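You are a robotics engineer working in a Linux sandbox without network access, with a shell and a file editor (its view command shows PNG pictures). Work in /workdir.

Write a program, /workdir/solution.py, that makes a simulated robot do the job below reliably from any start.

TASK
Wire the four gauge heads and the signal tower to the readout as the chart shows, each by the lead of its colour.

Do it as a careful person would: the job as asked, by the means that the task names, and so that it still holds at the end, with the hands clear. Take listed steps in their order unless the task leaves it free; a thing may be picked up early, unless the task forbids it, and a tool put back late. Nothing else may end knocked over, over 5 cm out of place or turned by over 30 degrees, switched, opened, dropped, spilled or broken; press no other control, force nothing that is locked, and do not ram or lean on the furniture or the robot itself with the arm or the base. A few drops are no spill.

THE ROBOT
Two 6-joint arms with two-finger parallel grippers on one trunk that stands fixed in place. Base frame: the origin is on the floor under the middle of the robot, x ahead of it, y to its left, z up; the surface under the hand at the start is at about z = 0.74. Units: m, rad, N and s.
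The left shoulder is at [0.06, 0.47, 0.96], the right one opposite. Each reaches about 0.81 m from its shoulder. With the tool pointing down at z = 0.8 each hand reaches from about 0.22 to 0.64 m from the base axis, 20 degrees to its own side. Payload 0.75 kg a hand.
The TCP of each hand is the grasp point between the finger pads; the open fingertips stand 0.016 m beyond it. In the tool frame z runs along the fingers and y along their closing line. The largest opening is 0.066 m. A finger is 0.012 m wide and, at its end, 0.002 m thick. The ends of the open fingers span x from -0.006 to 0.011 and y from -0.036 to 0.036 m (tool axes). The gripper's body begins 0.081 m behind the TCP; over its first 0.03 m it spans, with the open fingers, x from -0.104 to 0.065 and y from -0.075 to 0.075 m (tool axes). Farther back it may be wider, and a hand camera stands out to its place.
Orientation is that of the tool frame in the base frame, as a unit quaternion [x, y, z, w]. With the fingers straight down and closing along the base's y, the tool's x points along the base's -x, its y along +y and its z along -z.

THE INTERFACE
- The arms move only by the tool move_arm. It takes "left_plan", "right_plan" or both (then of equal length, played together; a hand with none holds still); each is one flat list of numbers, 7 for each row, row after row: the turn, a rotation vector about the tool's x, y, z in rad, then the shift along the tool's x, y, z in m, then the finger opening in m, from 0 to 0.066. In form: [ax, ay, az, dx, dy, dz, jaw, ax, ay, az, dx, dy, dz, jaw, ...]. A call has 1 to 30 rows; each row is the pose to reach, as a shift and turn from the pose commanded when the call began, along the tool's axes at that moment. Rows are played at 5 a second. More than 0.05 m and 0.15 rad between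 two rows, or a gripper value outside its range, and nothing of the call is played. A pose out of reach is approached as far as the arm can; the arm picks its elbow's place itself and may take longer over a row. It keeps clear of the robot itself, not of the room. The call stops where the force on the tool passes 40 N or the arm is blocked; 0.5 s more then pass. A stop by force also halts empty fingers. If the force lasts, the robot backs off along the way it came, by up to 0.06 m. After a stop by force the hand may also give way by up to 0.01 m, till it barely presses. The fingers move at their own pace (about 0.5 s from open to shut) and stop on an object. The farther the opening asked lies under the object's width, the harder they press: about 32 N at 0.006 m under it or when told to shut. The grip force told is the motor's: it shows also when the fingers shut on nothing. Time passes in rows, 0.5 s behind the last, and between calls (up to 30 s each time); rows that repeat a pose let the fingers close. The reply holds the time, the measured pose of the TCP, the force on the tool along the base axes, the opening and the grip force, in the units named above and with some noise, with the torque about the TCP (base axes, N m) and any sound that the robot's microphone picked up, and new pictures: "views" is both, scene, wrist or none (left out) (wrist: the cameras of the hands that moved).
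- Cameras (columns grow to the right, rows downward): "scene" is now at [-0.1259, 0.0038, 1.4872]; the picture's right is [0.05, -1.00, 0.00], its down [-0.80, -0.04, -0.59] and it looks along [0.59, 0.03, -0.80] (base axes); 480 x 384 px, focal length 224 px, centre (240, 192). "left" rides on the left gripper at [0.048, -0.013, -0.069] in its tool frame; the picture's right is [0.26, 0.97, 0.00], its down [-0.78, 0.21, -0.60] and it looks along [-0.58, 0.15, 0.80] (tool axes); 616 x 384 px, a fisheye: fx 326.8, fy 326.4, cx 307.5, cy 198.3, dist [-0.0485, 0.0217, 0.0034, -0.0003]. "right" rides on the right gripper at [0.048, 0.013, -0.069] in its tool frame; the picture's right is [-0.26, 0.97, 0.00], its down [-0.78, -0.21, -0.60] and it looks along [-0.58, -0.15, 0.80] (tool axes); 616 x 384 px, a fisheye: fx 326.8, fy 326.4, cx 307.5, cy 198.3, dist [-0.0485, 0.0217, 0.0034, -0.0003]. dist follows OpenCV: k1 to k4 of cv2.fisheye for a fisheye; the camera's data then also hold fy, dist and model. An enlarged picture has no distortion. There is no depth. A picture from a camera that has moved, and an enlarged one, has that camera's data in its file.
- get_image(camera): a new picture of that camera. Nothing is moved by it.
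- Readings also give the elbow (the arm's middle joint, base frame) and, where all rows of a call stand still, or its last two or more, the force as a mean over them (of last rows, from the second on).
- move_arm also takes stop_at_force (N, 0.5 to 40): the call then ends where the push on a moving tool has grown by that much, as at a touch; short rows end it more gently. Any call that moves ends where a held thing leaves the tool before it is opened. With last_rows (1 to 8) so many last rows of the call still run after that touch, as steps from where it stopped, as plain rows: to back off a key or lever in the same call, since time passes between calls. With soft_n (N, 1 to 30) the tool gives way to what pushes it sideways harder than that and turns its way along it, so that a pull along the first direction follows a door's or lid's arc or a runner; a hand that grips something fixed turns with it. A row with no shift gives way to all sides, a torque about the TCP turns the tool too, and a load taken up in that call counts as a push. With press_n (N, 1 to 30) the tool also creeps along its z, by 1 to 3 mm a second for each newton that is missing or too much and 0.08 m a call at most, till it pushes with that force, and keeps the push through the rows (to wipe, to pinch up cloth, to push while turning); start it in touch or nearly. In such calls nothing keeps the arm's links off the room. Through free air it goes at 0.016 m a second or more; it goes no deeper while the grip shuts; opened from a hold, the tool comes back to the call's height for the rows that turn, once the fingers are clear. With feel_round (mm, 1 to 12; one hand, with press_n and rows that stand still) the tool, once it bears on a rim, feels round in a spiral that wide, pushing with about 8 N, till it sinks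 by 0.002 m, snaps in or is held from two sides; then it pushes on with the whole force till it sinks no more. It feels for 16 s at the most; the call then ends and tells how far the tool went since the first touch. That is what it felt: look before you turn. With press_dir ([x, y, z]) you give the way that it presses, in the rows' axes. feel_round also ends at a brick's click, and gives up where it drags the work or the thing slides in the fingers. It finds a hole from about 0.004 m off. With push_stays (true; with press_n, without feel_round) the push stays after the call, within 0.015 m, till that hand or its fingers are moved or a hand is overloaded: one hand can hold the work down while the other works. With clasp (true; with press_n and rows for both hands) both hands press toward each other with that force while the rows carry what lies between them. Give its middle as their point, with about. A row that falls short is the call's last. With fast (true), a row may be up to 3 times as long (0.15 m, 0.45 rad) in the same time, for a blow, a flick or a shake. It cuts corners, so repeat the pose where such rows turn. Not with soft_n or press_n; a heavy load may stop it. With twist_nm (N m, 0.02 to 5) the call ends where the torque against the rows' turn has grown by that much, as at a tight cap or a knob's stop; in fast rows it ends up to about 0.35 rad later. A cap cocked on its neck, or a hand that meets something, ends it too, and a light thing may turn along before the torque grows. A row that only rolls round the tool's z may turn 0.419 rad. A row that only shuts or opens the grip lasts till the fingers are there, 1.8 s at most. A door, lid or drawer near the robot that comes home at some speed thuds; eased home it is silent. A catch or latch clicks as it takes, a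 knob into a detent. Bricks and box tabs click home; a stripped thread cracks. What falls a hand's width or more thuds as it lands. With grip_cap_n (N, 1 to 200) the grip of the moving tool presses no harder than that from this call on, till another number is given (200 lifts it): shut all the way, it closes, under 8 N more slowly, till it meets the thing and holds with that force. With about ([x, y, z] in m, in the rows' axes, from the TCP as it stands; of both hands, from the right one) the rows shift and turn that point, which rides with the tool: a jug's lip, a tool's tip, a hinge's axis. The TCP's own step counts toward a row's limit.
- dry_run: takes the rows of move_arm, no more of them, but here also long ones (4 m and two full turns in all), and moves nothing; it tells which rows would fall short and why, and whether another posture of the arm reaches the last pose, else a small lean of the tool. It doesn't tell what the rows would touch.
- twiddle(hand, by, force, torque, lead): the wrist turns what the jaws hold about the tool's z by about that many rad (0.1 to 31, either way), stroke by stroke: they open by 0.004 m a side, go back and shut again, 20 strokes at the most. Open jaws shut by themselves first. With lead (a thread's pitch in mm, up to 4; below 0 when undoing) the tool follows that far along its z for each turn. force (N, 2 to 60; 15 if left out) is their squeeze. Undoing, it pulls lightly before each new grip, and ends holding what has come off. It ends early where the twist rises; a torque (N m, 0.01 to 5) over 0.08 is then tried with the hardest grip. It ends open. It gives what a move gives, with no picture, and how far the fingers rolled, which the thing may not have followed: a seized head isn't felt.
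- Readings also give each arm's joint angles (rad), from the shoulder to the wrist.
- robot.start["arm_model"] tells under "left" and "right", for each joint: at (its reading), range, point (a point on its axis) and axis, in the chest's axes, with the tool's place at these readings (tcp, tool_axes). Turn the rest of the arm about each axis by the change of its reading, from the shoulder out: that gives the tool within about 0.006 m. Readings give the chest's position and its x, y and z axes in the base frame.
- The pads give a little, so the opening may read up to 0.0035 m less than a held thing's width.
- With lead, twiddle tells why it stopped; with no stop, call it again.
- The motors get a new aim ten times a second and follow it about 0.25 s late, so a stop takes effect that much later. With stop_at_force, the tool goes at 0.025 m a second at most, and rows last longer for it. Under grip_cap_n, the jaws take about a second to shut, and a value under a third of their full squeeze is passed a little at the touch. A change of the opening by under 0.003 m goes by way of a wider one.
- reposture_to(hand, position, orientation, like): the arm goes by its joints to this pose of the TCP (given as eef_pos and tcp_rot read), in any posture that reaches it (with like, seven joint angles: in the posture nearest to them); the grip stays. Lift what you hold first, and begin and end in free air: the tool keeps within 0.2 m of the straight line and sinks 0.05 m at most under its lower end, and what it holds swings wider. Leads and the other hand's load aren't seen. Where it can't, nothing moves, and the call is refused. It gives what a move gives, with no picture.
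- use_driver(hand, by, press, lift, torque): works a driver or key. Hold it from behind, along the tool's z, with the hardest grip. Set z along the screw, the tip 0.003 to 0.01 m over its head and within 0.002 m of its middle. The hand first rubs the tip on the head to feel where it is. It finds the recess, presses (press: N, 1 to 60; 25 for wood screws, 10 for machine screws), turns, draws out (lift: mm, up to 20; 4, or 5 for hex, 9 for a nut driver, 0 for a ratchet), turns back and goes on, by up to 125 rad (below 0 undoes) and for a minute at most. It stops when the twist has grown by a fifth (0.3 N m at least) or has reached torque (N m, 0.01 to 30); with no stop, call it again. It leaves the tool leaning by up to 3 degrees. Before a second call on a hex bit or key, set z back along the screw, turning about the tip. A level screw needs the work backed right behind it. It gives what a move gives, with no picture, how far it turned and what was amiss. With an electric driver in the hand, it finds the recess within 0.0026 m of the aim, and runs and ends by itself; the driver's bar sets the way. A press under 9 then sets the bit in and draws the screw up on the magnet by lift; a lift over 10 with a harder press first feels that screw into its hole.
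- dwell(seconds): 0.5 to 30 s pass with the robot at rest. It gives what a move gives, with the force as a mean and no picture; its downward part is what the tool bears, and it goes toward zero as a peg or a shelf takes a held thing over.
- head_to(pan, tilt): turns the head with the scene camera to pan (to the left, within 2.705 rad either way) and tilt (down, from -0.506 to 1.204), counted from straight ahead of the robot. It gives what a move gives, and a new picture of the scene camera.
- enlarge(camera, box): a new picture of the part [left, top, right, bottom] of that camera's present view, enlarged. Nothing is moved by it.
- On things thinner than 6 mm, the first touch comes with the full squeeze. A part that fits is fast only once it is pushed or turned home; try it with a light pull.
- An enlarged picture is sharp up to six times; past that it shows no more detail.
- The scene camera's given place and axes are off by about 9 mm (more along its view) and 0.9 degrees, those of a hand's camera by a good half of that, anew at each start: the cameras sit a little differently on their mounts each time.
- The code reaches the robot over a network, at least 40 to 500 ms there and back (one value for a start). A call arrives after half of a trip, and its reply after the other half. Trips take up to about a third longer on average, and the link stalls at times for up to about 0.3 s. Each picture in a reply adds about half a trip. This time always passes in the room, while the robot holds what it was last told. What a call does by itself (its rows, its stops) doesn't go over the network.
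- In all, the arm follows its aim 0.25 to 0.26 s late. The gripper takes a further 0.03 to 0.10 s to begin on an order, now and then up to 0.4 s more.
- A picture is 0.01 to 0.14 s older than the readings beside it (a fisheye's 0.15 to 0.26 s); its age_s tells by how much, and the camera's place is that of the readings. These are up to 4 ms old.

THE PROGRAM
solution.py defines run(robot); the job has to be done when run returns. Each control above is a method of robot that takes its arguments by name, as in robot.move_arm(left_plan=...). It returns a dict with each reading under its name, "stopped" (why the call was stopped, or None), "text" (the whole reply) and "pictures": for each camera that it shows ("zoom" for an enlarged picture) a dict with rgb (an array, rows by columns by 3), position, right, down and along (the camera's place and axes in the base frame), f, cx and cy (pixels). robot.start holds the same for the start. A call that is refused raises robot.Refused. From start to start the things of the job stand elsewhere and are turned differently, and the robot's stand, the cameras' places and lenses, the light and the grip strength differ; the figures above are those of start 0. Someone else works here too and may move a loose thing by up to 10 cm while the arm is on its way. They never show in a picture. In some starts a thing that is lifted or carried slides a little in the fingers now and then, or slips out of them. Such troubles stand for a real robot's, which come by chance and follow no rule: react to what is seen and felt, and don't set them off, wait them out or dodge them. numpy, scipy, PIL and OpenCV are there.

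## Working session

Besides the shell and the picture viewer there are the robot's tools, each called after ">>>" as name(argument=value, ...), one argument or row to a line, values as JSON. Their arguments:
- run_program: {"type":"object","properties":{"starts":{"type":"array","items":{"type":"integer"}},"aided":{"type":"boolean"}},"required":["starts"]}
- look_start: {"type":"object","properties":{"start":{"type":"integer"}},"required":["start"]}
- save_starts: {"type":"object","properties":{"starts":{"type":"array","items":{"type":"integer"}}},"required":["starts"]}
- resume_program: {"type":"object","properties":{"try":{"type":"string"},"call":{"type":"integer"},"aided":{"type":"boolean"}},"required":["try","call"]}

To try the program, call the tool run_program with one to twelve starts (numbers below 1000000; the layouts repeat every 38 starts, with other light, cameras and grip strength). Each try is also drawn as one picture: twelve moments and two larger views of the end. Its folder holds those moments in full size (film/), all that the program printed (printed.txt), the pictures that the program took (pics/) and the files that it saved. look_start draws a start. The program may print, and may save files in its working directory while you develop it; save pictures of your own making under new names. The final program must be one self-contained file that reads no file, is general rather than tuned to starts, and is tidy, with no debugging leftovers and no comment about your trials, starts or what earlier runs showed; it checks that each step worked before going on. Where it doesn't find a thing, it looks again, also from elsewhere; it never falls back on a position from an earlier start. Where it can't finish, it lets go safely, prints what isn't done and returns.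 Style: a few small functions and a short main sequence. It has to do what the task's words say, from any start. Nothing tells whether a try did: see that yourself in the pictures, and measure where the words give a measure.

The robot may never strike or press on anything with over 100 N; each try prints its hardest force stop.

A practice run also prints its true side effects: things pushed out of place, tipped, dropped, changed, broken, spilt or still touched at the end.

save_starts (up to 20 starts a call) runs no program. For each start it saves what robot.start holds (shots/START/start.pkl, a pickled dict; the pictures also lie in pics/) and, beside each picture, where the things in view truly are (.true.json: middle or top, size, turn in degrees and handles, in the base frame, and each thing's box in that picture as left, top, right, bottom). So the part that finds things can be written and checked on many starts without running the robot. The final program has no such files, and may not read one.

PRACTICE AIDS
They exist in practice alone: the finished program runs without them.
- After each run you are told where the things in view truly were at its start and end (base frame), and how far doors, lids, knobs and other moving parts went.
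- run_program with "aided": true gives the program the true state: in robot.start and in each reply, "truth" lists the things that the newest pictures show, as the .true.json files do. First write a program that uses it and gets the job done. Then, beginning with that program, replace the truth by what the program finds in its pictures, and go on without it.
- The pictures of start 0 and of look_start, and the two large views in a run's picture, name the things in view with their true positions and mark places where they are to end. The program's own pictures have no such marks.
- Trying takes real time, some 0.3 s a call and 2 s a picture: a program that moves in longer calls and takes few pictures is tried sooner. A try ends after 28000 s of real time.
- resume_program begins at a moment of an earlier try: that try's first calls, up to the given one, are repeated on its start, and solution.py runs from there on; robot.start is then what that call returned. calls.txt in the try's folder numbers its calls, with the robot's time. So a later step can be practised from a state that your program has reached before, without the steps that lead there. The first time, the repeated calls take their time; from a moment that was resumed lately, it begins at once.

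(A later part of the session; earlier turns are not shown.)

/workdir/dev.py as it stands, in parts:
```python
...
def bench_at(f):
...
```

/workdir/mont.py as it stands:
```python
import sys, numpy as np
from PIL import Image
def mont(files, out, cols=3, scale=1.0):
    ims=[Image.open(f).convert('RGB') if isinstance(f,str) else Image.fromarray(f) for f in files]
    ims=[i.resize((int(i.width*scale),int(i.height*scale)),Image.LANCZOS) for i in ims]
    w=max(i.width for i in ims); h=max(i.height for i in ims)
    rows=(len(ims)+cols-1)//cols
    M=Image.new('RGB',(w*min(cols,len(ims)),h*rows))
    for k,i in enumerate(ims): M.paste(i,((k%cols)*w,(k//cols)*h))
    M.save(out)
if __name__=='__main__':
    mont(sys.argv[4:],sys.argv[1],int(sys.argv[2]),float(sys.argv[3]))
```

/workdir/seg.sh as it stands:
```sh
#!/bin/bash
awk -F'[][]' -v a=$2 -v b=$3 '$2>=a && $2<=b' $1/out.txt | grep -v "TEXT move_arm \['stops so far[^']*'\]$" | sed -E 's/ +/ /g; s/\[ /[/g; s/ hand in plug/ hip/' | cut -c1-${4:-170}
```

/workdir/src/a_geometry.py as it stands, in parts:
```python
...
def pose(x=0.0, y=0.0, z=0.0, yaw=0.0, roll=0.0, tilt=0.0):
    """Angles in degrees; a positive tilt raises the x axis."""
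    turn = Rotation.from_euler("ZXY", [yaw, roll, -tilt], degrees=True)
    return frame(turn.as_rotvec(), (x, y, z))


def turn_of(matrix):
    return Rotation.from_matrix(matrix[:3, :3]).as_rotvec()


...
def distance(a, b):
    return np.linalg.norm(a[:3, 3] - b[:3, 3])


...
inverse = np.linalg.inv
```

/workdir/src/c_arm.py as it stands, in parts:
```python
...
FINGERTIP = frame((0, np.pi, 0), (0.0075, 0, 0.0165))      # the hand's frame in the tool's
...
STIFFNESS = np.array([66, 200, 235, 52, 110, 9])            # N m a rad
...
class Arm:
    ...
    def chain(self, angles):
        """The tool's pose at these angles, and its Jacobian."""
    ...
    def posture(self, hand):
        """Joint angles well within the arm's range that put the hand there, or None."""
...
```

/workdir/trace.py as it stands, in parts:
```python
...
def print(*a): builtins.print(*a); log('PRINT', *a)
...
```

```bash
cd /workdir && for s in 1 2 5 6 3 18; do echo == $s; grep -E 'MOVE|HOME|SHOVE|HEADS|ENTER False' runs/020_start$s/out.txt | sed -E 's/ +/ /g' | awk '{ if ($2=="MOVE") print $1,$2,$3,$4,$18,$(NF-4),$(NF-3),$(NF-2),$NF; else print }' | cut -c1-150; done | head -150
```

```text
== 1
[63] MOVE left yellow connect 0.8 0.1 0.0 0.03
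[81] HOME yellow 2 left (-0.3 -0.4 -0.1 y0.2 r0.2 t0.1) True 1 [-12.4, 2.1, 2.0]
[94] MOVE left yellow connect 2.8 0.0 0.0 0.02
[112] HOME yellow 1 left (-1.0 -0.2 -0.3 y0.4 r0.5 t-0.3) True 1 [-12.0, 2.4, 3.4]
[125] MOVE right green connect 1.6 0.0 0.4 0.00
[149] MOVE right green connect 3.1 0.4 0.3 0.01
[166] ENTER False (-11.3 4.1 -1.3 y0.2 r7.7 t-0.4)
[175] HOME green 1 right (1.4 0.4 -1.4 y0.1 r7.4 t-0.3) True 2 [-13.6, -6.3, 1.4]
[188] MOVE right green tug 3.8 0.0 0.2 0.02
[207] MOVE right green connect 5.4 0.0 0.0 0.00
[225] HOME green 2 right (-0.3 -0.5 -0.0 y-0.2 r-0.6 t-0.4) True 1 [-12.2, -4.2, 2.9]
[238] MOVE right black tug 3.7 0.0 0.0 0.31
[257] MOVE right black connect 0.9 0.0 0.0 0.00
[275] HOME black 1 right (0.9 0.3 -0.9 y-0.0 r-0.6 t-0.8) True 1 [-13.9, -8.3, 1.5]
[288] MOVE right black tug 6.0 0.0 0.0 0.19
[304] MOVE right black tug 8.5 0.0 0.0 0.18
[323] MOVE right black connect 0.9 0.0 0.0 0.00
[344] HOME black 2 right (-0.3 0.4 -1.7 y0.2 r8.0 t-1.0) True 4 [-19.1, 1.6, 4.1]
[357] MOVE left red connect 1.7 0.0 0.0 0.09
[375] HOME red 1 left (-0.2 -0.1 -1.2 y0.5 r0.3 t0.0) True 1 [-14.2, 5.8, 2.9]
[388] MOVE left red tug 5.1 1.3 0.0 0.42
[407] MOVE right red connect 2.7 0.4 0.0 0.07
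[425] HOME red 2 right (0.1 0.2 -0.3 y-0.7 r0.2 t-0.4) True 1 [-11.7, -3.5, 2.1]
[438] MOVE left blue connect 1.1 0.1 0.0 0.00
[456] HOME blue 1 left (-1.4 0.0 -0.5 y0.7 r0.4 t-0.9) True 1 [-12.0, 4.4, 3.5]
[469] MOVE left blue connect 1.9 0.1 0.0 0.01
[486] ENTER False (-12.9 -4.0 -3.1 y-0.0 r-7.8 t-1.2)
[494] HOME blue 2 left (-0.8 -0.5 -0.2 y0.5 r-8.0 t-0.7) True 1 [-12.1, -2.9, 3.3]
== 2
[63] MOVE right black connect 0.6 0.0 0.0 0.00
[81] HOME black 1 right (-0.9 0.4 -0.0 y-0.5 r-0.4 t-0.2) True 1 [-13.0, -8.9, 2.3]
[94] MOVE right black connect 1.6 0.4 0.0 0.00
[111] ENTER False (-11.6 1.0 -1.3 y-0.1 r-0.1 t-0.4)
[119] HOME black 2 right (0.1 -0.4 -0.2 y-0.3 r0.2 t0.0) True 1 [-11.7, -1.5, 3.0]
[132] MOVE left yellow connect 1.7 0.0 0.0 0.09
[150] HOME yellow 1 left (-1.0 -0.7 -0.1 y-0.2 r0.2 t-0.0) True 1 [-10.3, 2.2, 2.8]
[163] MOVE left yellow tug 5.1 1.4 0.0 0.03
[177] MOVE left yellow connect 7.1 1.0 0.7 0.04
[195] HOME yellow 2 left (-0.2 -0.3 -0.3 y0.1 r-15.8 t-0.3) True 1 [-12.7, -1.6, 3.5]
[208] MOVE right green connect 0.6 0.0 0.0 0.00
[226] HOME green 2 right (-0.9 -0.2 -0.1 y-0.4 r0.1 t-0.6) True 1 [-11.2, -5.3, 4.8]
[239] MOVE right green tug 4.4 0.4 0.0 0.22
[258] MOVE right green connect 4.5 1.0 0.0 0.18
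[288] MOVE right green hand_over 6.6 1.0 1.0 0.15
[314] MOVE right green hand_over 9.3 1.0 1.0 0.21
[338] MOVE left green connect 1.6 0.0 0.0 0.00
[358] HOME green 1 left (1.1 -0.3 -0.8 y0.1 r0.3 t-0.1) True 3 [-12.9, -1.5, 4.4]
[376] MOVE left blue connect 1.5 0.0 0.0 0.04
[396] HOME blue 1 left (0.1 -0.8 -0.3 y-0.7 r0.9 t0.2) True 3 [-13.1, -1.6, 1.3]
[412] MOVE left blue connect 3.0 1.1 0.0 0.01
[430] HOME blue 2 left (-0.9 -0.1 -0.1 y-0.0 r0.1 t-0.4) True 1 [-12.2, -2.0, 3.2]
[443] MOVE left red tug 5.7 0.6 0.0 0.31
[462] MOVE left red hand_over 4.7 1.0 0.0 0.05
[486] MOVE left red connect 2.1 0.1 0.0 0.10
[506] HOME red 1 left (0.6 -0.6 -0.2 y-0.6 r0.6 t-0.4) True 3 [-15.8, 1.1, 3.0]
[519] MOVE left red hand_over 16.5 3.6 0.0 0.57
[543] MOVE right red connect 6.8 0.0 0.1 0.45
[560] ENTER False (-12.5 3.4 -3.8 y-0.2 r0.0 t-1.1)
[568] HOME red 2 right (0.1 -0.3 -0.1 y-0.4 r0.5 t-0.8) True 1 [-13.0, -5.0, 3.6]
== 5
[63] MOVE left yellow connect 0.5 0.0 0.0 0.00
[81] HOME yellow 1 left (0.3 0.2 -0.4 y-0.0 r0.1 t-0.4) True 1 [-14.2, 6.4, 5.4]
[94] MOVE left yellow connect 0.5 0.1 0.0 0.01
[113] HOME yellow 2 left (0.5 0.3 -0.1 y0.4 r0.0 t-0.3) True 2 [-13.4, 3.6, 3.0]
[126] MOVE left blue connect 2.1 0.0 0.0 0.12
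[143] ENTER False (-11.0 -0.5 -1.6 y0.2 r0.2 t-0.5)
[152] HOME blue 2 left (0.4 0.8 -1.3 y0.4 r0.1 t-0.9) True 2 [-12.1, -1.5, 2.1]
[165] MOVE left blue connect 2.4 0.0 0.0 0.00
[184] HOME blue 1 left (0.9 0.4 -1.0 y0.7 r0.3 t0.2) True 2 [-12.6, 2.8, 4.3]
[197] MOVE right green connect 3.6 0.0 0.0 0.00
[215] HOME green 1 right (1.0 0.2 -1.2 y-0.2 r-0.7 t-0.1) True 1 [-11.9, -6.5, 4.7]
[228] MOVE right green tug 3.7 0.0 0.0 0.01
[247] MOVE right green connect 4.3 0.0 0.0 0.01
[265] HOME green 2 right (-0.1 -0.0 -0.4 y0.2 r7.8 t-0.6) True 1 [-10.8, -4.0, 2.4]
[278] MOVE right black connect 0.5 0.0 0.0 0.00
[296] HOME black 1 right (0.4 0.5 -0.7 y-0.1 r-0.8 t-0.3) True 1 [-13.8, -6.5, 3.6]
[309] MOVE right red connect 3.1 0.0 0.0 0.11
[328] HOME red 2 right (-0.6 0.4 -0.8 y-0.5 r0.6 t-0.5) True 2 [-10.4, -2.4, 0.6]
[341] MOVE right red tug 4.1 0.1 0.0 0.19
[360] MOVE right red connect 0.6 0.0 0.0 0.00
[378] HOME red 1 right (0.1 0.6 -0.3 y-0.2 r-0.6 t-0.4) True 1 [-12.6, -8.2, 3.2]
== 6
[63] MOVE left yellow connect 0.8 0.0 0.0 0.00
[81] HOME yellow 1 left (-0.8 -0.4 -0.1 y0.0 r0.1 t-0.4) True 1 [-11.8, 4.7, 1.5]
[94] MOVE left yellow connect 2.5 0.0 0.0 0.20
[112] HOME yellow 2 left (-0.5 0.1 -0.1 y0.1 r0.4 t-0.3) True 1 [-11.0, 2.4, 2.4]
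[125] MOVE left blue connect 1.2 0.0 0.0 0.00
[143] HOME blue 2 left (-0.6 -0.1 -0.0 y0.5 r-0.1 t-0.9) True 1 [-11.4, 0.9, 2.5]
[156] MOVE left blue tug 4.2 0.0 0.0 0.37
[177] MOVE left blue connect 6.4 0.1 0.0 0.13
[198] HOME blue 1 left (1.1 -0.2 -1.2 y0.2 r0.4 t-0.5) True 2 [-12.9, 4.8, 3.7]
[211] MOVE right green connect 2.4 0.0 0.0 0.00
[228] ENTER False (-10.4 3.2 0.1 y0.4 r-0.0 t-0.3)
[237] HOME green 1 right (0.7 -0.6 -1.7 y-0.3 r-0.4 t-0.4) True 2 [-11.0, -2.9, 1.9]
[250] MOVE right green tug 3.8 0.0 0.0 0.00
[268] MOVE right green connect 5.8 0.0 0.1 0.04
[286] HOME green 2 right (-0.9 -0.5 -0.6 y-0.3 r15.7 t-0.1) True 1 [-12.3, -2.4, 2.0]
[299] MOVE right black connect 1.6 0.1 0.0 0.09
[319] HOME black 1 right (0.2 -0.8 -0.5 y0.0 r-1.5 t0.3) True 3 [-13.6, 0.9, -1.4]
[332] MOVE right black connect 2.1 0.0 0.0 0.11
[352] HOME black 2 right (1.1 -0.7 -0.8 y-0.6 r-0.1 t-0.2) True 3 [-9.3, 3.9, -1.8]
[365] MOVE right red connect 1.6 0.0 0.0 0.01
[384] HOME red 2 right (0.6 -0.9 -0.6 y-0.2 r-0.6 t-0.2) True 2 [-11.3, 0.0, 1.9]
[397] MOVE right red tug 4.8 0.0 1.0 0.09
[416] MOVE right red connect 0.9 0.0 0.0 0.03
[433] ENTER False (-10.9 1.8 1.2 y0.4 r-0.3 t-0.7)
[443] HOME red 1 right (1.7 -0.6 -1.4 y0.8 r-0.7 t-0.6) True 3 [-13.9, -3.1, -0.2]
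== 3
[67] SHOVE red (513.0 -253.3 770.0 y0.4 r0.0 t-0.0) -> (487.2 -232.3 770.0 y-13.9 r0.0 t-0.0) touch (602.2 -284.8 760.0 y-179.6 r-48.0 t-0.0) (-9.0 -4
[94] HEADS red (502.5 -237.0 770.0 y-21.5 r0.0 t-0.0) [13.7 21.9];
[94] SHOVE red (502.5 -237.0 770.0 y-21.5 r0.0 t-0.0) -> (479.2 -244.9 770.0 y-2.3 r0.0 t-0.0) touch (597.0 -240.0 760.0 y158.5 r-48.0 t0.0) (-9.0 -4.
[118] HEADS red (477.9 -221.8 770.0 y-21.6 r0.0 t-0.0) [41. 21.9];
[118] MOVE left yellow connect 0.7 0.0 0.0 0.00
[136] HOME yellow 1 left (-0.7 -0.1 -0.1 y0.4 r0.5 t-0.6) True 1 [-13.5, 4.5, 1.7]
[149] HEADS red (477.9 -221.8 770.0 y-21.7 r0.0 t-0.0) [41. 22.];
[149] MOVE left yellow connect 0.5 0.1 0.0 0.02
[167] HOME yellow 2 left (0.0 0.1 -0.3 y0.1 r0.2 t-0.8) True 1 [-11.6, 1.4, 2.2]
[180] HEADS red (478.0 -221.8 770.0 y-21.7 r0.0 t-0.0) [41. 22.1];
[180] MOVE right black connect 0.8 0.0 0.0 0.00
[198] HOME black 1 right (-0.2 0.3 0.2 y-0.2 r-0.1 t-0.6) True 1 [-14.1, -7.3, 2.5]
[211] HEADS red (478.0 -221.8 770.0 y-21.6 r0.0 t-0.0) [41. 22.];
[211] MOVE right black connect 1.4 0.0 0.4 0.00
[229] HOME black 2 right (-0.2 0.7 -1.0 y0.4 r32.8 t-0.2) True 1 [-14.6, -5.2, 3.4]
[242] HEADS red (477.9 -221.8 770.0 y-21.7 r0.0 t-0.0) [41. 22.1];
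[242] MOVE right green connect 0.7 0.0 0.0 0.00
[261] HOME green 2 right (0.1 0.1 0.4 y0.0 r-0.4 t-0.6) True 2 [-11.1, -2.2, 3.6]
[274] HEADS red (477.9 -221.8 770.0 y-21.7 r0.0 t-0.0) [41. 22.];
[274] MOVE right green connect 2.6 0.1 0.2 0.08
[291] ENTER False (-11.1 1.1 -0.6 y-0.4 r15.7 t-0.7)
[299] HOME green 1 right (-0.0 0.1 -0.3 y-0.1 r15.5 t-0.6) True 1 [-12.6, -5.2, 4.0]
[312] HEADS red (477.9 -221.8 770.0 y-21.6 r0.0 t-0.0) [41. 22.];
[312] MOVE left blue connect 0.8 0.0 0.0 0.00
[330] HOME blue 1 left (-0.0 0.2 -0.6 y0.4 r0.1 t-1.0) True 1 [-12.2, 6.6, 3.6]
[343] HEADS red (477.9 -221.8 770.0 y-21.6 r0.0 t-0.0) [41. 22.];
[343] MOVE left blue connect 1.6 0.0 0.0 0.00
[360] ENTER False (-11.9 -2.4 -4.1 y0.1 r-0.2 t-1.2)
[367] ENTER False (-10.9 -0.4 -1.7 y0.7 r0.1 t-1.0)
[376] HOME blue 2 left (0.6 0.3 -0.0 y0.2 r-0.2 t-0.6) True 2 [-14.3, -1.5, 4.0]
[389] HEADS red (477.9 -221.8 770.0 y-21.6 r0.0 t-0.0) [41. 22.];
[389] MOVE right red tug 4.4 0.1 0.0 0.31
[408] HEADS red (477.9 -221.8 770.0 y-21.7 r0.0 t-0.0) [41. 22.1];
[408] MOVE left red connect 2.3 0.0 0.0 0.13
[427] HOME red 1 left (0.6 0.2 -0.2 y-0.1 r0.7 t-1.0) True 2 [-13.3, 6.3, 2.1]
[440] HEADS red (477.9 -221.8 770.0 y-21.7 r0.0 t-0.0) [41. 22.1];
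[440] MOVE left red tug 5.8 0.0 0.0 0.71
[461] HEADS red (477.9 -221.8 770.0 y-21.6 r0.0 t-0.0) [41. 22.];
[461] MOVE right red connect 6.0 1.0 0.0 0.29
[478] ENTER False (-13.5 5.0 -1.7 y0.4 r-0.1 t-0.6)
[487] HOME red 2 right (0.0 -0.4 -0.4 y-1.2 r-0.2 t-0.3) True 2 [-11.9, 2.7, 3.4]
```

```bash
cd /workdir && cat sv.py; cat dev.py; grep SURVEY runs/020_start5/out.txt | cut -c1-80
```

```text
import cv2,numpy as np,sys,glob
ims=[]
for a in sys.argv[1:]:
    d,n=a.split(':'); i=cv2.imread(glob.glob('runs/%s/v%03d_*.jpg'%(d.replace('_','_start'),int(n)))[0]); i=i[-720:-20,200:-200]; i=cv2.resize(i,(860,396),interpolation=cv2.INTER_AREA)
    cv2.putText(i,a,(5,390),0,0.6,(255,255,255),2); ims.append(i)
if len(ims)%2: ims.append(ims[0]*0)
cv2.imwrite('tmp/m.png',np.vstack([np.hstack(ims[k:k+2]) for k in range(0,len(ims),2)]))
import glob, pickle, time, sys
exec(''.join(open(f).read() for f in sorted(glob.glob('/workdir/src/*.py'))))
from mont import mont
np.set_printoptions(precision=3,suppress=True,linewidth=170)
def u8(a): return np.clip(a,0,255).astype('u1')
def g3(a): return np.dstack([u8(a*255)]*3)
def load(f):
    d,*rest=pickle.load(open(f,'rb')); v=View.__new__(View); v.__dict__.update(d); v.rgb=cv2.imdecode(d['rgb'],1).astype('f4'); return (v,*rest)
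def bench_at(f):
    import os
    v,st=load(f)
    class R:
        start=pickle.load(open(os.path.dirname(f)+'/start.pkl','rb'))
        def head_to(s,**k): return s.start
    b=Bench(R()); b.photograph=lambda *a: v
    S=sorted([Socket(x[0],(PORT_RING,HEAD_RING)[x[1]-1],x[2],x[3] if isinstance(x[3],list) else TOWER if x[-2]=='black' else shape_behind(v,x[0]),*x[-2:]) for x in st['sockets']],key=lambda s:-s.at[1,3])
    b.ports=[s for s in S if s.ring is PORT_RING]; b.heads=[s for s in S if s.ring is HEAD_RING]; b.align_ports(b.ports)
    for a,e,m in zip(b.arms,st['errors'],st['mounts']): a.errors,a.mount=e,m
    return b,v
def P(m):
    y, r, t = Rotation.from_matrix(m[:3, :3]).as_euler('ZXY', degrees=True)
    return '(%.0f %.0f %.0f y%.0f r%.0f t%.0f)' % (*m[:3, 3] * 1e3, y, r, -t)
def M(m): return m and ' '.join([m.pick.arm.side,m.plug.colour,P(m.pick.at),P(m.pick.grip),m.action.__name__,'%.1f'%m.cost,P(m.place.at)])
def station(s,kind='station'):
    fs=sorted(glob.glob('/workdir/runs/*_start%d/v*_%s.pkl'%(s,kind)),key=lambda f:(f.split('/')[-2],-int(f.split('/')[-1][1:4])))
    fs=[f for f in fs if f.split('/')[-2][:3]>='015']
    return bench_at(fs[-1])
def SH(s): return 'tower' if s.shape == TOWER else 'low' if s.shape == LOW_HEAD else 'tall'
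[63] SURVEY v002_survey.jpg done 0 plugs 10 t 88
[94] SURVEY v010_survey.jpg done 1 plugs 9 t 142
[126] SURVEY v018_survey.jpg done 2 plugs 8 t 192
[165] SURVEY v030_survey.jpg done 3 plugs 7 t 304
[197] SURVEY v038_survey.jpg done 4 plugs 6 t 359
[228] SURVEY v046_survey.jpg done 5 plugs 5 t 410
[247] SURVEY v047_survey.jpg done 5 plugs 5 t 442
[278] SURVEY v055_survey.jpg done 6 plugs 4 t 497
[309] SURVEY v063_survey.jpg done 7 plugs 3 t 550
[341] SURVEY v071_survey.jpg done 8 plugs 2 t 600
[360] SURVEY v072_survey.jpg done 8 plugs 2 t 627
[391] SURVEY v080_survey.jpg done 9 plugs 1 t 670
```

View /workdir/runs/020_start5/film.png

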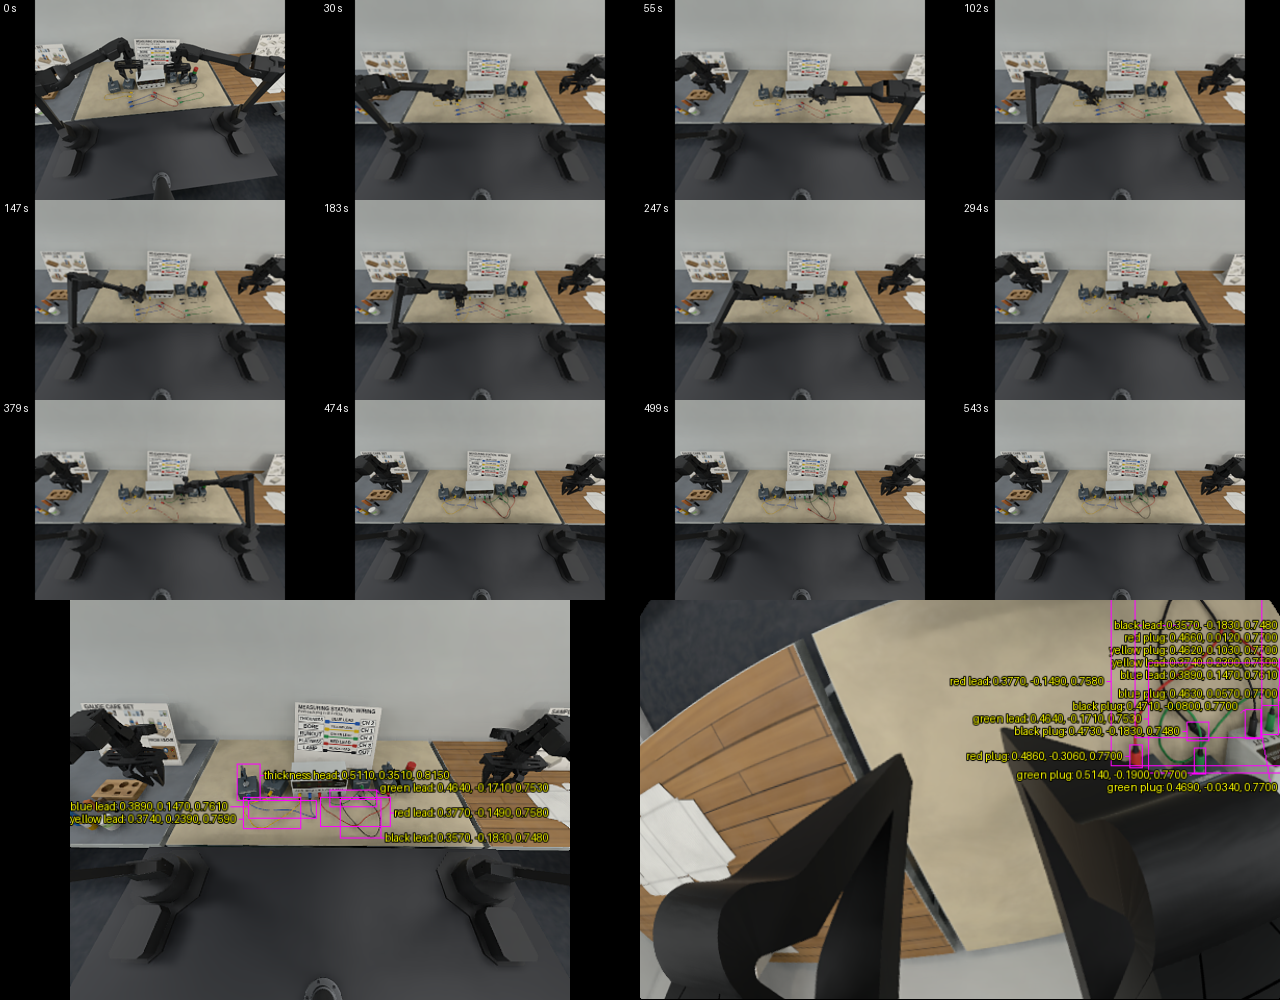

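```bash
cd /workdir && python3 sv.py 020_5:38 020_5:46 020_5:55 020_5:63
```

```text
(no output)
```

View /workdir/tmp/m.png

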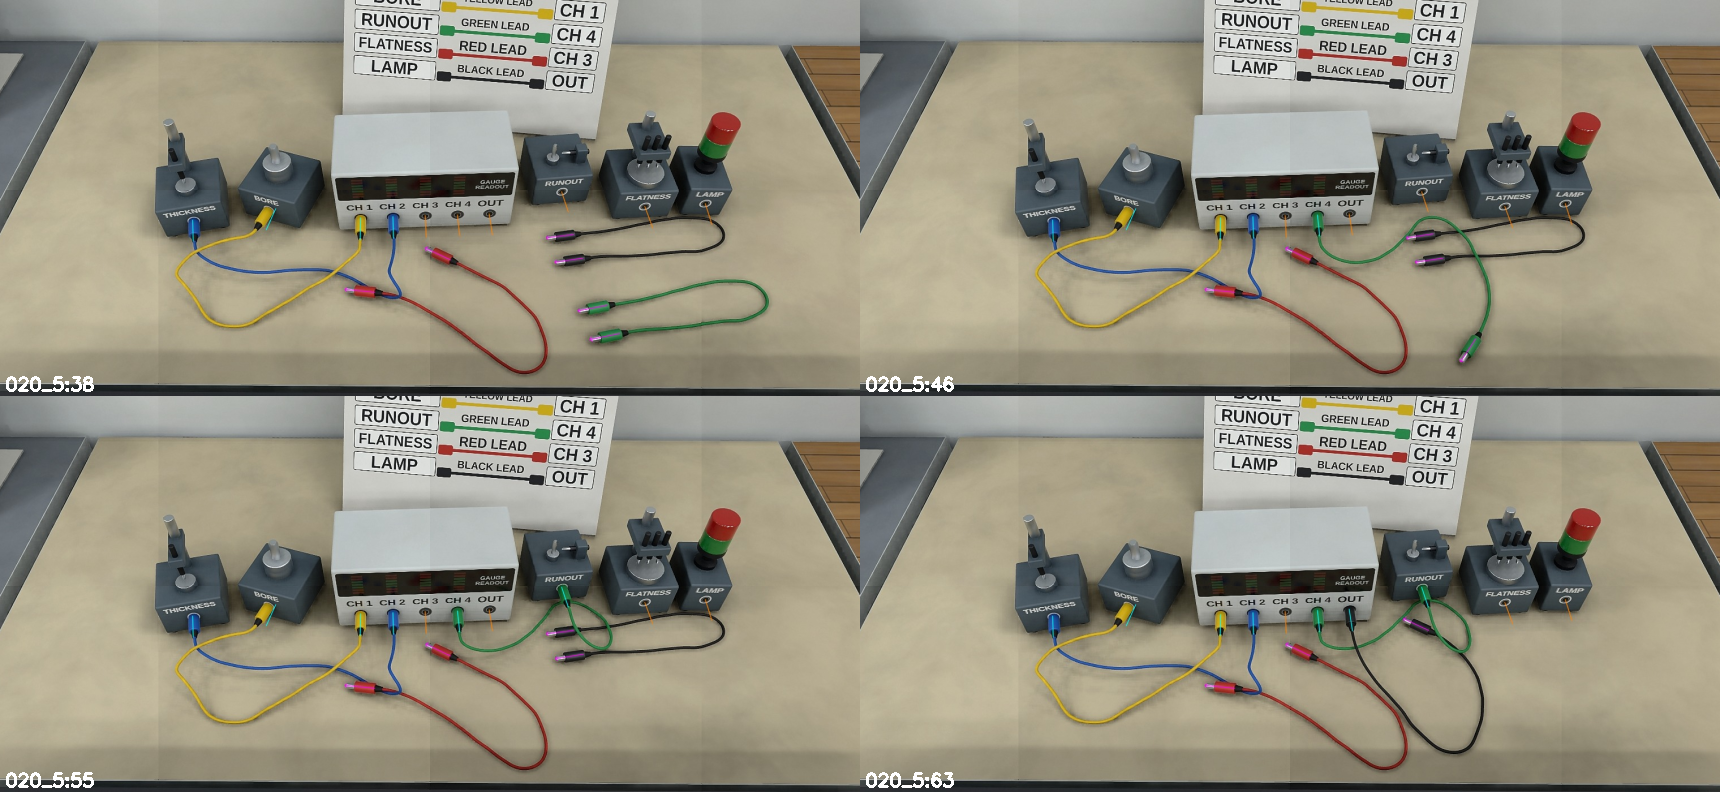

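```bash
cd /workdir && ./seg.sh runs/020_start1 288 295; ./seg.sh runs/020_start2 163 167;  ./seg.sh runs/020_start6 250 256; echo; ./seg.sh runs/020_start1 125 138
```

```text
[288] SURVEY v052_survey.jpg done 5 plugs 5 t 452
[288] MOVE right black (450.1 -150.8 742.3 y65.8 r0.0 t-0.0) grip (-20.0 0.0 -4.4 y-0.0 r0.0 t23.0) tug (382.0 -209.6 747.3 y65.8 r0.0 t-0.0) costs 6.0 0.0 0.0 tangle 0.1
[289] go r 16 (441.9 -169.0 778.0 y65.8 r0.0 t23.0) err [1.5 2.1 -5.6] F [0.5, -0.2, 1.6] 0.0246 
[290] go r 1 (441.9 -169.0 753.0 y65.8 r0.0 t23.0) err [-3.3 -0.4 -6.8] F [0.2, 1.0, 2.1] 0.0246 
[291] go r 1 (441.9 -169.0 738.0 y65.8 r0.0 t23.0) err [-1.6 -0.8 2.9] F [-7.1, -8.5, 22.0] 0.0254 
[292] TEXT move_arm ['stopped in row 1 (right hand): the force on the tool passed its limit at 40 N (the readings are from after the stop); the commanded pose is now the 
[292] PRINT Looking again: the right arm fell short (stopped in row 1 (right hand): the force on the tool passed its limit at 40 N (the readings are from after the stop);
[293] go r 5 (441.9 -169.0 740.0 y65.8 r0.0 t23.0) err [1.5 1.8 0.8] F [-13.0, -10.5, 24.1] 0.0 
[294] go r 2 (438.9 -179.4 773.3 y70.2 r-0.2 t21.9) err [-6.2 -3.6 -20.1] F [3.1, 2.0, -3.1] 0.0 
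[295] go r 19 (280.0 -500.0 1030.0 y0.0 r-0.0 t0.0) err [-0.4 -7.9 -3.7] F [0.6, -0.1, -0.7] 0.0 
[163] SURVEY v030_survey.jpg done 3 plugs 6 t 251
[163] MOVE left yellow (229.7 284.8 742.3 y-76.2 r-24.0 t0.0) grip (-21.0 0.0 -4.4 y-0.0 r0.0 t15.0) tug (282.8 357.4 747.3 y-76.2 r0.0 t-0.0) costs 5.1 1.4 0.0 tangle 0.
[164] go l 19 (222.9 304.8 778.3 y-76.2 r-24.0 t15.0) err [1.8 -1.8 0.3] F [1.3, -0.1, 1.8] 0.0236 
[165] go l 2 (222.9 304.8 753.3 y-76.2 r-24.0 t15.0) err [0.7 -2. 1.1] F [1.2, -0.1, 1.6] 0.0236 
[166] TEXT move_arm ['stopped in row 2 (left hand): the force on the tool passed its limit at 44 N (the readings are from after the stop); the commanded pose is now the m
[166] PRINT Looking again: the left arm fell short (stopped in row 2 (left hand): the force on the tool passed its limit at 44 N (the readings are from after the stop); t
[167] go l 2 (233.5 315.9 777.0 y-76.0 r-24.8 t15.6) err [-3.1 0.5 1.4] F [-0.2, -0.1, -2.3] 0.0238 
[250] SURVEY v047_survey.jpg done 5 plugs 5 t 458
[250] MOVE right green (289.9 -261.1 742.3 y103.5 r0.0 t-0.0) grip (-20.0 0.0 -4.4 y-0.0 r0.0 t23.0) tug (301.6 -309.7 747.3 y103.5 r0.0 t-0.0) costs 3.8 0.0 0.0 tangle 0
[251] go r 23 (294.5 -280.6 778.0 y103.5 r0.0 t23.0) err [0.3 2.7 0.8] F [0.9, -0.6, 1.9] 0.0238 
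[252] go r 2 (294.5 -280.6 753.0 y103.5 r0.0 t23.0) err [-2.1 2.6 0.4] F [0.6, 1.1, 2.0] 0.0238 
[253] go r 1 (294.5 -280.6 738.0 y103.5 r0.0 t23.0) err [-0.6 1.6 6.4] F [-12.7, -13.6, 34.6] 0.0259 
[254] TEXT move_arm ['stopped in row 1 (right hand): the force on the tool passed its limit at 59 N (the readings are from after the stop); the commanded pose is now the 
[254] PRINT Looking again: the right arm fell short (stopped in row 1 (right hand): the force on the tool passed its limit at 59 N (the readings are from after the stop);
[255] go r 5 (294.5 -280.6 739.9 y103.5 r0.0 t23.0) err [2.1 1.4 4.4] F [-14.6, -14.0, 33.5] 0.0029 
[256] go r 1 (296.7 -279.1 744.3 y103.6 r-1.0 t23.4) err [-0.1 -0.1 0.1] F [-9.1, -11.2, 25.9] 0.0025 

[125] SURVEY v018_survey.jpg done 2 plugs 8 t 188
[125] MOVE right green (360.5 -217.9 747.3 y61.1 r0.0 t-0.0) grip (-20.0 0.0 -4.4 y-0.0 r0.0 t23.0) connect (554.2 13.5 770.0 y4.4 r16.0 t-0.0) costs 1.6 0.0 0.4 tangle 0
[126] go r 17 (350.8 -235.4 787.9 y61.1 r0.0 t23.0) err [1.3 0.9 0.6] F [1.2, 0.4, 2.0] 0.0289 
[127] go r 1 (350.8 -235.4 773.0 y61.1 r0.0 t23.0) err [-0.3 0.5 0.2] F [0.5, 0.0, 1.1] 0.0289 
[128] plug v019_green.jpg (360.1 -215.0 745.8 y61.7 r-0.0 t1.0) d (2.4 1.7 -1.5 y0.6 r-0.0 t1.0) f 0.83 hip (-21.6 -1.0 27.7 y-0.4 r-0.1 t22.0)
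[129] go r 1 (350.6 -232.6 759.4 y61.7 r0.0 t23.0) err [1.1 1.2 0.5] F [-1.1, -1.3, 1.6] 0.0289 
[130] plug v020_green.jpg (360.0 -215.3 745.8 y61.6 r0.0 t0.8) d (-0.3 -0.1 0.0 y-0.1 r0.0 t0.8) f 0.81 hip (-17.9 -0.4 14.4 y0.3 r-0.1 t22.1)
[131] go r 1 (350.5 -232.9 750.4 y61.6 r-0.0 t23.0) err [-0.3 0.4 -0.1] F [0.7, -0.7, 1.5] 0.0289 
[132] go r 1 (350.5 -232.9 741.4 y61.6 r0.0 t23.0) err [-0.9 1.2 0.5] F [-1.4, 0.1, 1.0] 0.0289 
[134] go r 2 (350.5 -232.9 781.4 y61.6 r0.0 t23.0) err [-2. 0.3 -2.5] F [0.4, 0.6, -3.8] 0.0137 
[135] plug v021_green.jpg (357.2 -215.6 784.3 y63.2 r-0.1 t15.1) d (-1.1 0.3 1.1 y1.3 r-0.2 t15.5) f 0.72 hip (-19.7 0.1 -0.2 y-1.3 r-0.2 t7.5)
[135] PRINT Looking again: out of the right arm's reach.
[136] go r 4 (350.8 -235.4 745.0 y61.1 r0.0 t23.0) err [1.5 4.5 2.6] F [-3.3, -2.4, 4.8] 0.0137 
[137] go r 1 (352.3 -230.9 747.5 y61.6 r-0.2 t23.5) err [0.1 0.1 0.1] F [-1.0, -0.4, 1.6] 0.0137 
```

```bash
cd /workdir && ./seg.sh runs/020_start3 67 110 230; echo;  ./seg.sh runs/020_start18 63 103 230
```

```text
[67] SURVEY v002_survey.jpg done 0 plugs 10 t 97
[67] SHOVE red (513.0 -253.3 770.0 y0.4 r0.0 t-0.0) -> (487.2 -232.3 770.0 y-13.9 r0.0 t-0.0) touch (602.2 -284.8 760.0 y-179.6 r-48.0 t-0.0) (-9.0 -4.5 0.0 y90.0 r0.0 t-0.0) [-36. -0.2]
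[68] go r 17 (611.4 -311.4 790.1 y-89.6 r-0.0 t-48.0) err [0. 2.9 0.4] F [-5.6, 0.0, 2.0] 0.0 
[69] go r 1 (611.3 -300.3 780.1 y-89.6 r0.0 t-48.0) err [-0.6 4.1 -0.8] F [-6.1, -0.6, 1.6] 0.0 
[70] go r 1 (611.3 -292.1 772.7 y-89.6 r-0.0 t-48.0) err [-1. 3.5 0.2] F [0.5, -0.1, 0.4] 0.0 
[71] go r 1 (611.2 -281.7 763.3 y-89.6 r0.0 t-48.0) err [0.9 0.9 0.7] F [-4.8, 0.0, 1.3] 0.0 
[72] go r 2 (605.2 -281.7 763.3 y-89.6 r-0.0 t-48.0) err [4.5 -2.5 -2.9] F [19.0, 1.3, -1.6] 0.0 push 4
[73] go r 2 (603.7 -281.8 763.3 y-89.6 r-0.0 t-48.0) err [3.7 -4.5 -2.9] F [19.4, -0.4, -1.5] 0.0 push 6
[74] go r 2 (601.3 -281.8 763.3 y-89.6 r-0.0 t-48.0) err [3.4 -6. -3.2] F [21.5, -1.0, -2.1] 0.0 push 8
[75] go r 2 (598.7 -281.8 763.3 y-89.6 r-0.0 t-48.0) err [2.5 -7.9 -3.4] F [20.9, -1.6, -1.1] 0.0 push 10
[76] go r 2 (595.1 -281.8 763.3 y-89.6 r-0.0 t-48.0) err [2.7 -9.5 -3.5] F [21.0, -2.0, -1.1] 0.0 push 10
[77] go r 2 (591.7 -281.8 763.3 y-89.6 r-0.0 t-48.0) err [3.1 -11. -3.6] F [21.1, -2.6, -0.4] 0.0 push 10
[78] go r 2 (588.8 -281.8 763.3 y-89.6 r-0.0 t-48.0) err [2.8 -12.3 -3.8] F [22.0, -3.6, 0.9] 0.0 push 12
[79] go r 2 (585.5 -281.9 763.3 y-89.6 r-0.0 t-48.0) err [3.1 -13.2 -3.8] F [21.0, -3.6, -0.2] 0.0 push 12
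[80] go r 2 (582.5 -281.9 763.3 y-89.6 r-0.0 t-48.0) err [1.3 -14.4 -3.9] F [21.6, -5.1, 1.8] 0.0 push 14
[81] go r 2 (577.7 -281.9 763.3 y-89.6 r-0.0 t-48.0) err [1.1 -15.7 -4.1] F [20.3, -6.0, 1.8] 0.0 push 14
[82] go r 2 (575.2 -281.9 763.3 y-89.6 r-0.0 t-48.0) err [2.7 -16.1 -3.8] F [22.3, -6.8, 2.0] 0.0 push 14
[83] go r 1 (582.9 -298.0 759.6 y-91.6 r-1.0 t-47.8) err [0.4 5.7 3.7] F [-0.2, 0.3, 0.8] 0.0 
[84] go r 2 (583.3 -318.3 786.7 y-91.0 r-1.0 t-48.1) err [-4.5 3.5 -7.5] F [4.5, -0.2, -2.4] 0.0 
[85] go r 21 (280.0 -500.0 1030.0 y-0.0 r-0.0 t0.0) err [-0.3 0.3 0.7] F [3.6, 0.0, 0.7] 0.0 
[94] SURVEY v003_survey.jpg done 0 plugs 10 t 142
[94] HEADS red (502.5 -237.0 770.0 y-21.5 r0.0 t-0.0) [13.7 21.9];
[94] SHOVE red (502.5 -237.0 770.0 y-21.5 r0.0 t-0.0) -> (479.2 -244.9 770.0 y-2.3 r0.0 t-0.0) touch (597.0 -240.0 760.0 y158.5 r-48.0 t0.0) (-9.0 -4.5 -0.0 y90.0 r-20.0 t-0.0) [-26.9 23.9]
[95] go r 21 (609.0 -271.5 788.5 y-96.4 r-13.2 t-49.8) err [2.3 3. 1.5] F [-4.8, -0.2, 2.1] 0.0 
[96] go r 1 (608.0 -259.8 779.1 y-96.4 r-13.2 t-49.8) err [-2.4 4.4 0. ] F [-0.9, -0.3, 1.7] 0.0 
[97] go r 1 (607.4 -251.3 772.1 y-96.4 r-13.2 t-49.8) err [-1. 0.9 0.8] F [-6.2, -0.9, 2.3] 0.0 
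[98] go r 1 (606.5 -240.5 763.3 y-96.4 r-13.2 t-49.8) err [0.4 3.3 1.5] F [-0.9, -0.4, 1.2] 0.0 
[99] go r 2 (595.4 -233.9 763.3 y-96.4 r-13.2 t-49.8) err [4.5 -4.6 -4.2] F [21.1, -0.1, -4.1] 0.0 push 4
[100] go r 2 (595.4 -233.9 763.3 y-96.4 r-13.2 t-49.8) err [4.1 -5. -4.3] F [17.1, -1.3, -5.4] 0.0 push 4
[101] go r 2 (595.4 -233.9 763.3 y-96.4 r-13.2 t-49.8) err [4.1 -5.1 -4. ] F [16.9, -2.5, -3.7] 0.0 push 6
[102] go r 2 (595.4 -233.9 763.3 y-96.4 r-13.2 t-49.8) err [2.5 -5.2 -3.4] F [20.0, -6.0, -3.4] 0.0 push 8
[103] go r 2 (594.9 -233.4 763.3 y-96.4 r-13.2 t-49.8) err [3.6 -5.9 -3.7] F [26.4, -6.5, -3.5] 0.0 push 10
[104] go r 2 (595.4 -233.8 763.3 y-96.4 r-13.2 t-49.8) err [1.3 -4.3 -2.4] F [21.2, -8.8, -2.4] 0.0 push 12
[105] go r 2 (593.8 -232.4 763.3 y-96.4 r-13.2 t-49.8) err [1.4 -5.8 -3. ] F [24.3, -10.9, -1.1] 0.0 push 14
[106] go r 2 (593.0 -231.7 763.3 y-96.4 r-13.2 t-49.8) err [-9.3 10.8 -4.3] F [19.4, -8.7, -0.5] 0.0 push 16
[107] TEXT move_arm ['stopped in row 3 (right hand): the arm was blocked (hand on something outside); the commanded pose is now the measured one']
[107] PRINT Looking again: the right arm fell short (stopped in row 3 (right hand): the arm was blocked (hand on something outside); the commanded pose is now the measured one).
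[108] go r 2 (578.7 -249.2 781.5 y-96.3 r-13.2 t-49.9) err [-2.1 -1.5 -6.8] F [5.8, 0.6, -3.3] 0.0 
[109] go r 23 (280.0 -500.0 1030.0 y-0.0 r-0.0 t0.0) err [-2.5 -2.5 0.8] F [3.1, -0.4, 0.3] 0.0 

[66] SURVEY v003_survey.jpg done 0 plugs 10 t 79
[66] SHOVE red (535.8 -298.8 770.0 y-2.8 r0.0 t-0.0) -> (533.3 -283.5 770.0 y1.7 r0.0 t-0.0) touch (594.3 -345.7 760.0 y87.2 r0.0 t-0.0) (-9.0 4.5 -0.0 y-90.0 r35.0 t0.0) [1. 20.]
[67] go r 10 (588.3 -377.4 792.8 y-2.8 r35.0 t0.0) err [-5.6 4.2 -2.1] F [-6.1, 0.5, 0.3] 0.0 
[68] go r 1 (588.7 -368.8 780.5 y-2.8 r35.0 t0.0) err [0.4 3.9 1.5] F [-5.3, 0.5, 1.7] 0.0 
[69] go r 1 (589.0 -362.5 771.5 y-2.8 r35.0 t0.0) err [1.5 2.1 1.7] F [-0.2, -0.5, 1.5] 0.0 
[70] go r 1 (589.4 -354.5 760.0 y-2.8 r35.0 t0.0) err [1. 3.1 -0.5] F [0.2, 0.7, 0.9] 0.0 
[71] go r 2 (590.0 -341.1 760.0 y-2.8 r35.0 t0.0) err [3.5 -3.8 0.6] F [-6.8, -5.3, 0.9] 0.0 push 4
[72] go r 2 (590.2 -338.7 760.0 y-2.8 r35.0 t0.0) err [3.9 -6.2 0.5] F [-5.1, -6.0, 1.0] 0.0 push 4
[73] go r 2 (590.2 -338.8 760.0 y-2.8 r35.0 t0.0) err [4.6 -6. 0.1] F [-3.5, -8.6, 0.5] 0.0 push 6
[74] go r 2 (590.2 -338.6 760.0 y-2.8 r35.0 t0.0) err [4.6 -6.2 0.2] F [-4.1, -11.2, -0.5] 0.0 push 8
[75] go r 2 (590.2 -338.6 760.0 y-2.8 r35.0 t0.0) err [4.6 -6.4 0.1] F [-4.4, -14.0, 0.6] 0.0 push 10
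[76] go r 2 (590.2 -338.7 760.0 y-2.8 r35.0 t0.0) err [4.6 -6.3 0.3] F [-4.0, -15.6, 1.9] 0.0 push 12
[77] go r 2 (590.2 -338.8 760.0 y-2.8 r35.0 t0.0) err [4.7 -6.3 0.3] F [-6.6, -18.0, 0.9] 0.0 push 14
[78] TEXT move_arm ['stopped in row 3 (right hand): the arm was blocked; the commanded pose is now the measured one']
[78] PRINT Looking again: the right arm fell short (stopped in row 3 (right hand): the arm was blocked; the commanded pose is now the measured one).
[79] go r 2 (593.5 -365.1 789.0 y-3.9 r34.9 t0.3) err [-2. -1.7 -5.8] F [6.4, 0.0, -2.7] 0.0 
[80] go r 13 (280.0 -500.0 1030.0 y-0.0 r-0.0 t0.0) err [-2.7 -1.3 1.5] F [2.5, -0.8, 0.7] 0.0 
[89] SURVEY v004_survey.jpg done 0 plugs 10 t 116
[89] HEADS red (535.8 -298.8 770.0 y-2.8 r0.0 t-0.0) [0. 0.];
[89] SHOVE red (535.8 -298.8 770.0 y-2.8 r0.0 t-0.0) -> (533.3 -283.4 770.0 y1.6 r0.0 t-0.0) touch (594.3 -345.7 760.0 y87.2 r0.0 t-0.0) (-9.0 4.5 -0.0 y-90.0 r35.0 t0.0) [1. 20.]
[90] go r 11 (588.3 -377.4 792.8 y-2.8 r35.0 t0.0) err [-1.1 1. 1.7] F [-6.0, 1.1, 0.9] 0.0 
[91] go r 1 (588.7 -368.8 780.5 y-2.8 r35.0 t0.0) err [-0.5 1.9 1.2] F [-5.8, -0.3, 2.9] 0.0 
[92] go r 1 (589.0 -362.5 771.5 y-2.8 r35.0 t0.0) err [-0.6 0.5 -0. ] F [-5.7, 0.1, 1.4] 0.0 
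[93] go r 1 (589.4 -354.5 760.0 y-2.8 r35.0 t0.0) err [-0.7 0.9 -0.7] F [-4.7, -0.4, 1.9] 0.0 
[94] go r 2 (590.0 -341.1 760.0 y-2.8 r35.0 t0.0) err [1.1 -3.6 -0.7] F [-6.0, -5.3, 1.7] 0.0 push 4
[95] go r 2 (590.2 -338.7 760.0 y-2.8 r35.0 t0.0) err [1.3 -6.1 -0.6] F [-6.6, -6.2, 2.0] 0.0 push 4
[96] go r 2 (590.2 -338.7 760.0 y-2.8 r35.0 t0.0) err [1.5 -5.9 -0.7] F [-6.8, -8.2, 2.2] 0.0 push 6
[97] go r 2 (590.2 -338.5 760.0 y-2.8 r35.0 t0.0) err [1.9 -6.2 -0.8] F [-5.9, -10.3, 2.0] 0.0 push 8
[98] go r 2 (590.2 -338.7 760.0 y-2.8 r35.0 t0.0) err [2.1 -6.3 -0.7] F [-7.8, -13.6, 1.8] 0.0 push 10
[99] go r 2 (590.2 -338.8 760.0 y-2.8 r35.0 t0.0) err [2. -6.2 -0.6] F [-7.8, -15.4, 1.6] 0.0 push 12
[100] go r 2 (590.1 -338.9 760.0 y-2.8 r35.0 t0.0) err [2. -6.3 -0.6] F [-5.5, -16.7, 1.7] 0.0 push 14
[101] TEXT move_arm ['stopped in row 3 (right hand): the arm was blocked; the commanded pose is now the measured one']
[101] PRINT Looking again: the right arm fell short (stopped in row 3 (right hand): the arm was blocked; the commanded pose is now the measured one).
[102] go r 2 (591.4 -365.0 787.6 y-3.9 r34.9 t0.0) err [-2.7 0.1 -12. ] F [6.9, 0.6, -2.0] 0.0 
[103] go r 12 (280.0 -500.0 1030.0 y-0.0 r-0.0 t0.0) err [3.7 -0.2 -1.5] F [2.6, -0.1, 0.9] 0.0 
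```

```bash
cd /workdir && cat > t14.py <<'E'
from dev import *
def off(b,hand,push):
    arm=b.arms[1]; q=arm.posture(hand)
    tool,J=arm.chain(q+arm.errors[:6])
    push=np.array(push,float)
    strain=J.T@np.r_[np.cross(tool[:3,:3]@FINGERTIP[:3,3],push),push]/STIFFNESS
    a,c=arm.chain(q)[0],arm.chain(q+strain)[0]
    print(q,'strain',strain,'torque',strain*STIFFNESS,'shift',(c-a)[:3,3]*1e3,'%.0f'%(distance(a,c)*1e3),'turn %.3f'%np.linalg.norm(turn_of(inverse(a)@c)))
b,v=bench_at('runs/020_start18/v003_survey.pkl')
for f in (14,16): off(b,pose(.590,-.339,.760,-2.8,35,0),f*np.array([.05,1,-.1]))
b,v=bench_at('runs/020_start3/v002_survey.pkl')
for f in (16,18): off(b,pose(.593,-.231,.763,-96.4,-13.2,-49.8),f*np.array([-.747,.664,-.1]))
for f in (14,): off(b,pose(.58,-.282,.763,-89.6,0,-48),f*np.array([-1,0,-.1]))
E
python3 t14.py; grep -n -E '^ *(77|78|79)\b' runs/020_start18/calls.txt | cut -c1-400; grep -E '^ *(106|107)\b' runs/020_start3/calls.txt | cut -c1-400;  ./seg.sh runs/020_start18 190 193 230; ./seg.sh runs/020_start18 236 239 230; grep HEADS runs/020_start18/out.txt | sed -n 8,9p; python3 sv.py 020_18:3 020_3:2 020_3:3 020_3:4
```

```text
[ 0.009  0.928  1.185  0.707  1.149 -0.365] strain [0.111 0.003 0.    0.039 0.005 0.009] torque [7.346 0.566 0.063 2.023 0.592 0.079] shift [-16.792  63.795   2.688] 66 turn 0.095
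[ 0.009  0.928  1.185  0.707  1.149 -0.365] strain [0.127 0.003 0.    0.044 0.006 0.01 ] torque [8.396 0.647 0.072 2.311 0.676 0.091] shift [-19.805  72.733   3.088] 75 turn 0.108
[0.121 1.082 1.043 0.97  1.185 1.404] strain [ 0.129  0.015  0.015  0.002  0.025 -0.01 ] torque [ 8.518  2.94   3.442  0.104  2.707 -0.092] shift [-44.137  65.765 -10.012] 80 turn 0.156
[0.121 1.082 1.043 0.97  1.185 1.404] strain [ 0.145  0.017  0.016  0.002  0.028 -0.012] torque [ 9.583  3.307  3.872  0.116  3.046 -0.104] shift [-50.24   73.455 -11.224] 90 turn 0.176
[0.042 0.972 1.243 0.946 1.115 1.042] strain [ 0.04   0.017  0.02  -0.029  0.023 -0.012] torque [ 2.622  3.441  4.769 -1.492  2.584 -0.104] shift [-23.588  17.769 -15.391] 33 turn 0.092
77:77 98.9 s move_arm
78:78 99.9 s move_arm
79:79 101.1 s move_arm
106 170.2 s move_arm
107 171.7 s move_arm
[190] go r 2 (590.1 -338.6 760.0 y-2.9 r35.0 t0.0) err [5.9 -6.4 3.6] F [-1.4, -12.6, 1.9] 0.0 push 10
[191] go r 2 (590.0 -338.7 760.0 y-2.9 r35.0 t0.0) err [5.9 -6.4 3.2] F [1.0, -14.7, 1.6] 0.0 push 12
[192] go r 2 (590.0 -338.8 760.0 y-2.9 r35.0 t0.0) err [5.8 -6.4 3.1] F [1.5, -18.8, 1.9] 0.0 push 14
[193] TEXT move_arm ['stopped in row 3 (right hand): the arm was blocked; the commanded pose is now the measured one']
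[193] PRINT Looking again: the right arm fell short (stopped in row 3 (right hand): the arm was blocked; the commanded pose is now the measured one).
[236] go r 2 (590.2 -338.6 760.0 y-2.6 r35.0 t0.0) err [2.7 -6.3 0.4] F [0.1, -13.1, 1.0] 0.0 push 10
[237] go r 2 (590.2 -338.7 760.0 y-2.6 r35.0 t0.0) err [2.3 -6.2 0.5] F [-4.7, -15.1, 0.4] 0.0 push 12
[238] go r 2 (590.2 -338.8 760.0 y-2.6 r35.0 t0.0) err [2.9 -6.3 0.3] F [-2.3, -17.1, 2.0] 0.0 push 14
[239] TEXT move_arm ['stopped in row 3 (right hand): the arm was blocked (hand on something outside); the commanded pose is now the measured one']
[239] PRINT Looking again: the right arm fell short (stopped in row 3 (right hand): the arm was blocked (hand on something outside); the commanded pose is now the measured one).
[250] HEADS red (535.8 -298.6 770.0 y-2.9 r0.0 t-0.0) [0.1 0.1];
[282] HEADS red (535.8 -298.6 770.0 y-2.7 r0.0 t-0.0) [0.3 0.1];
```

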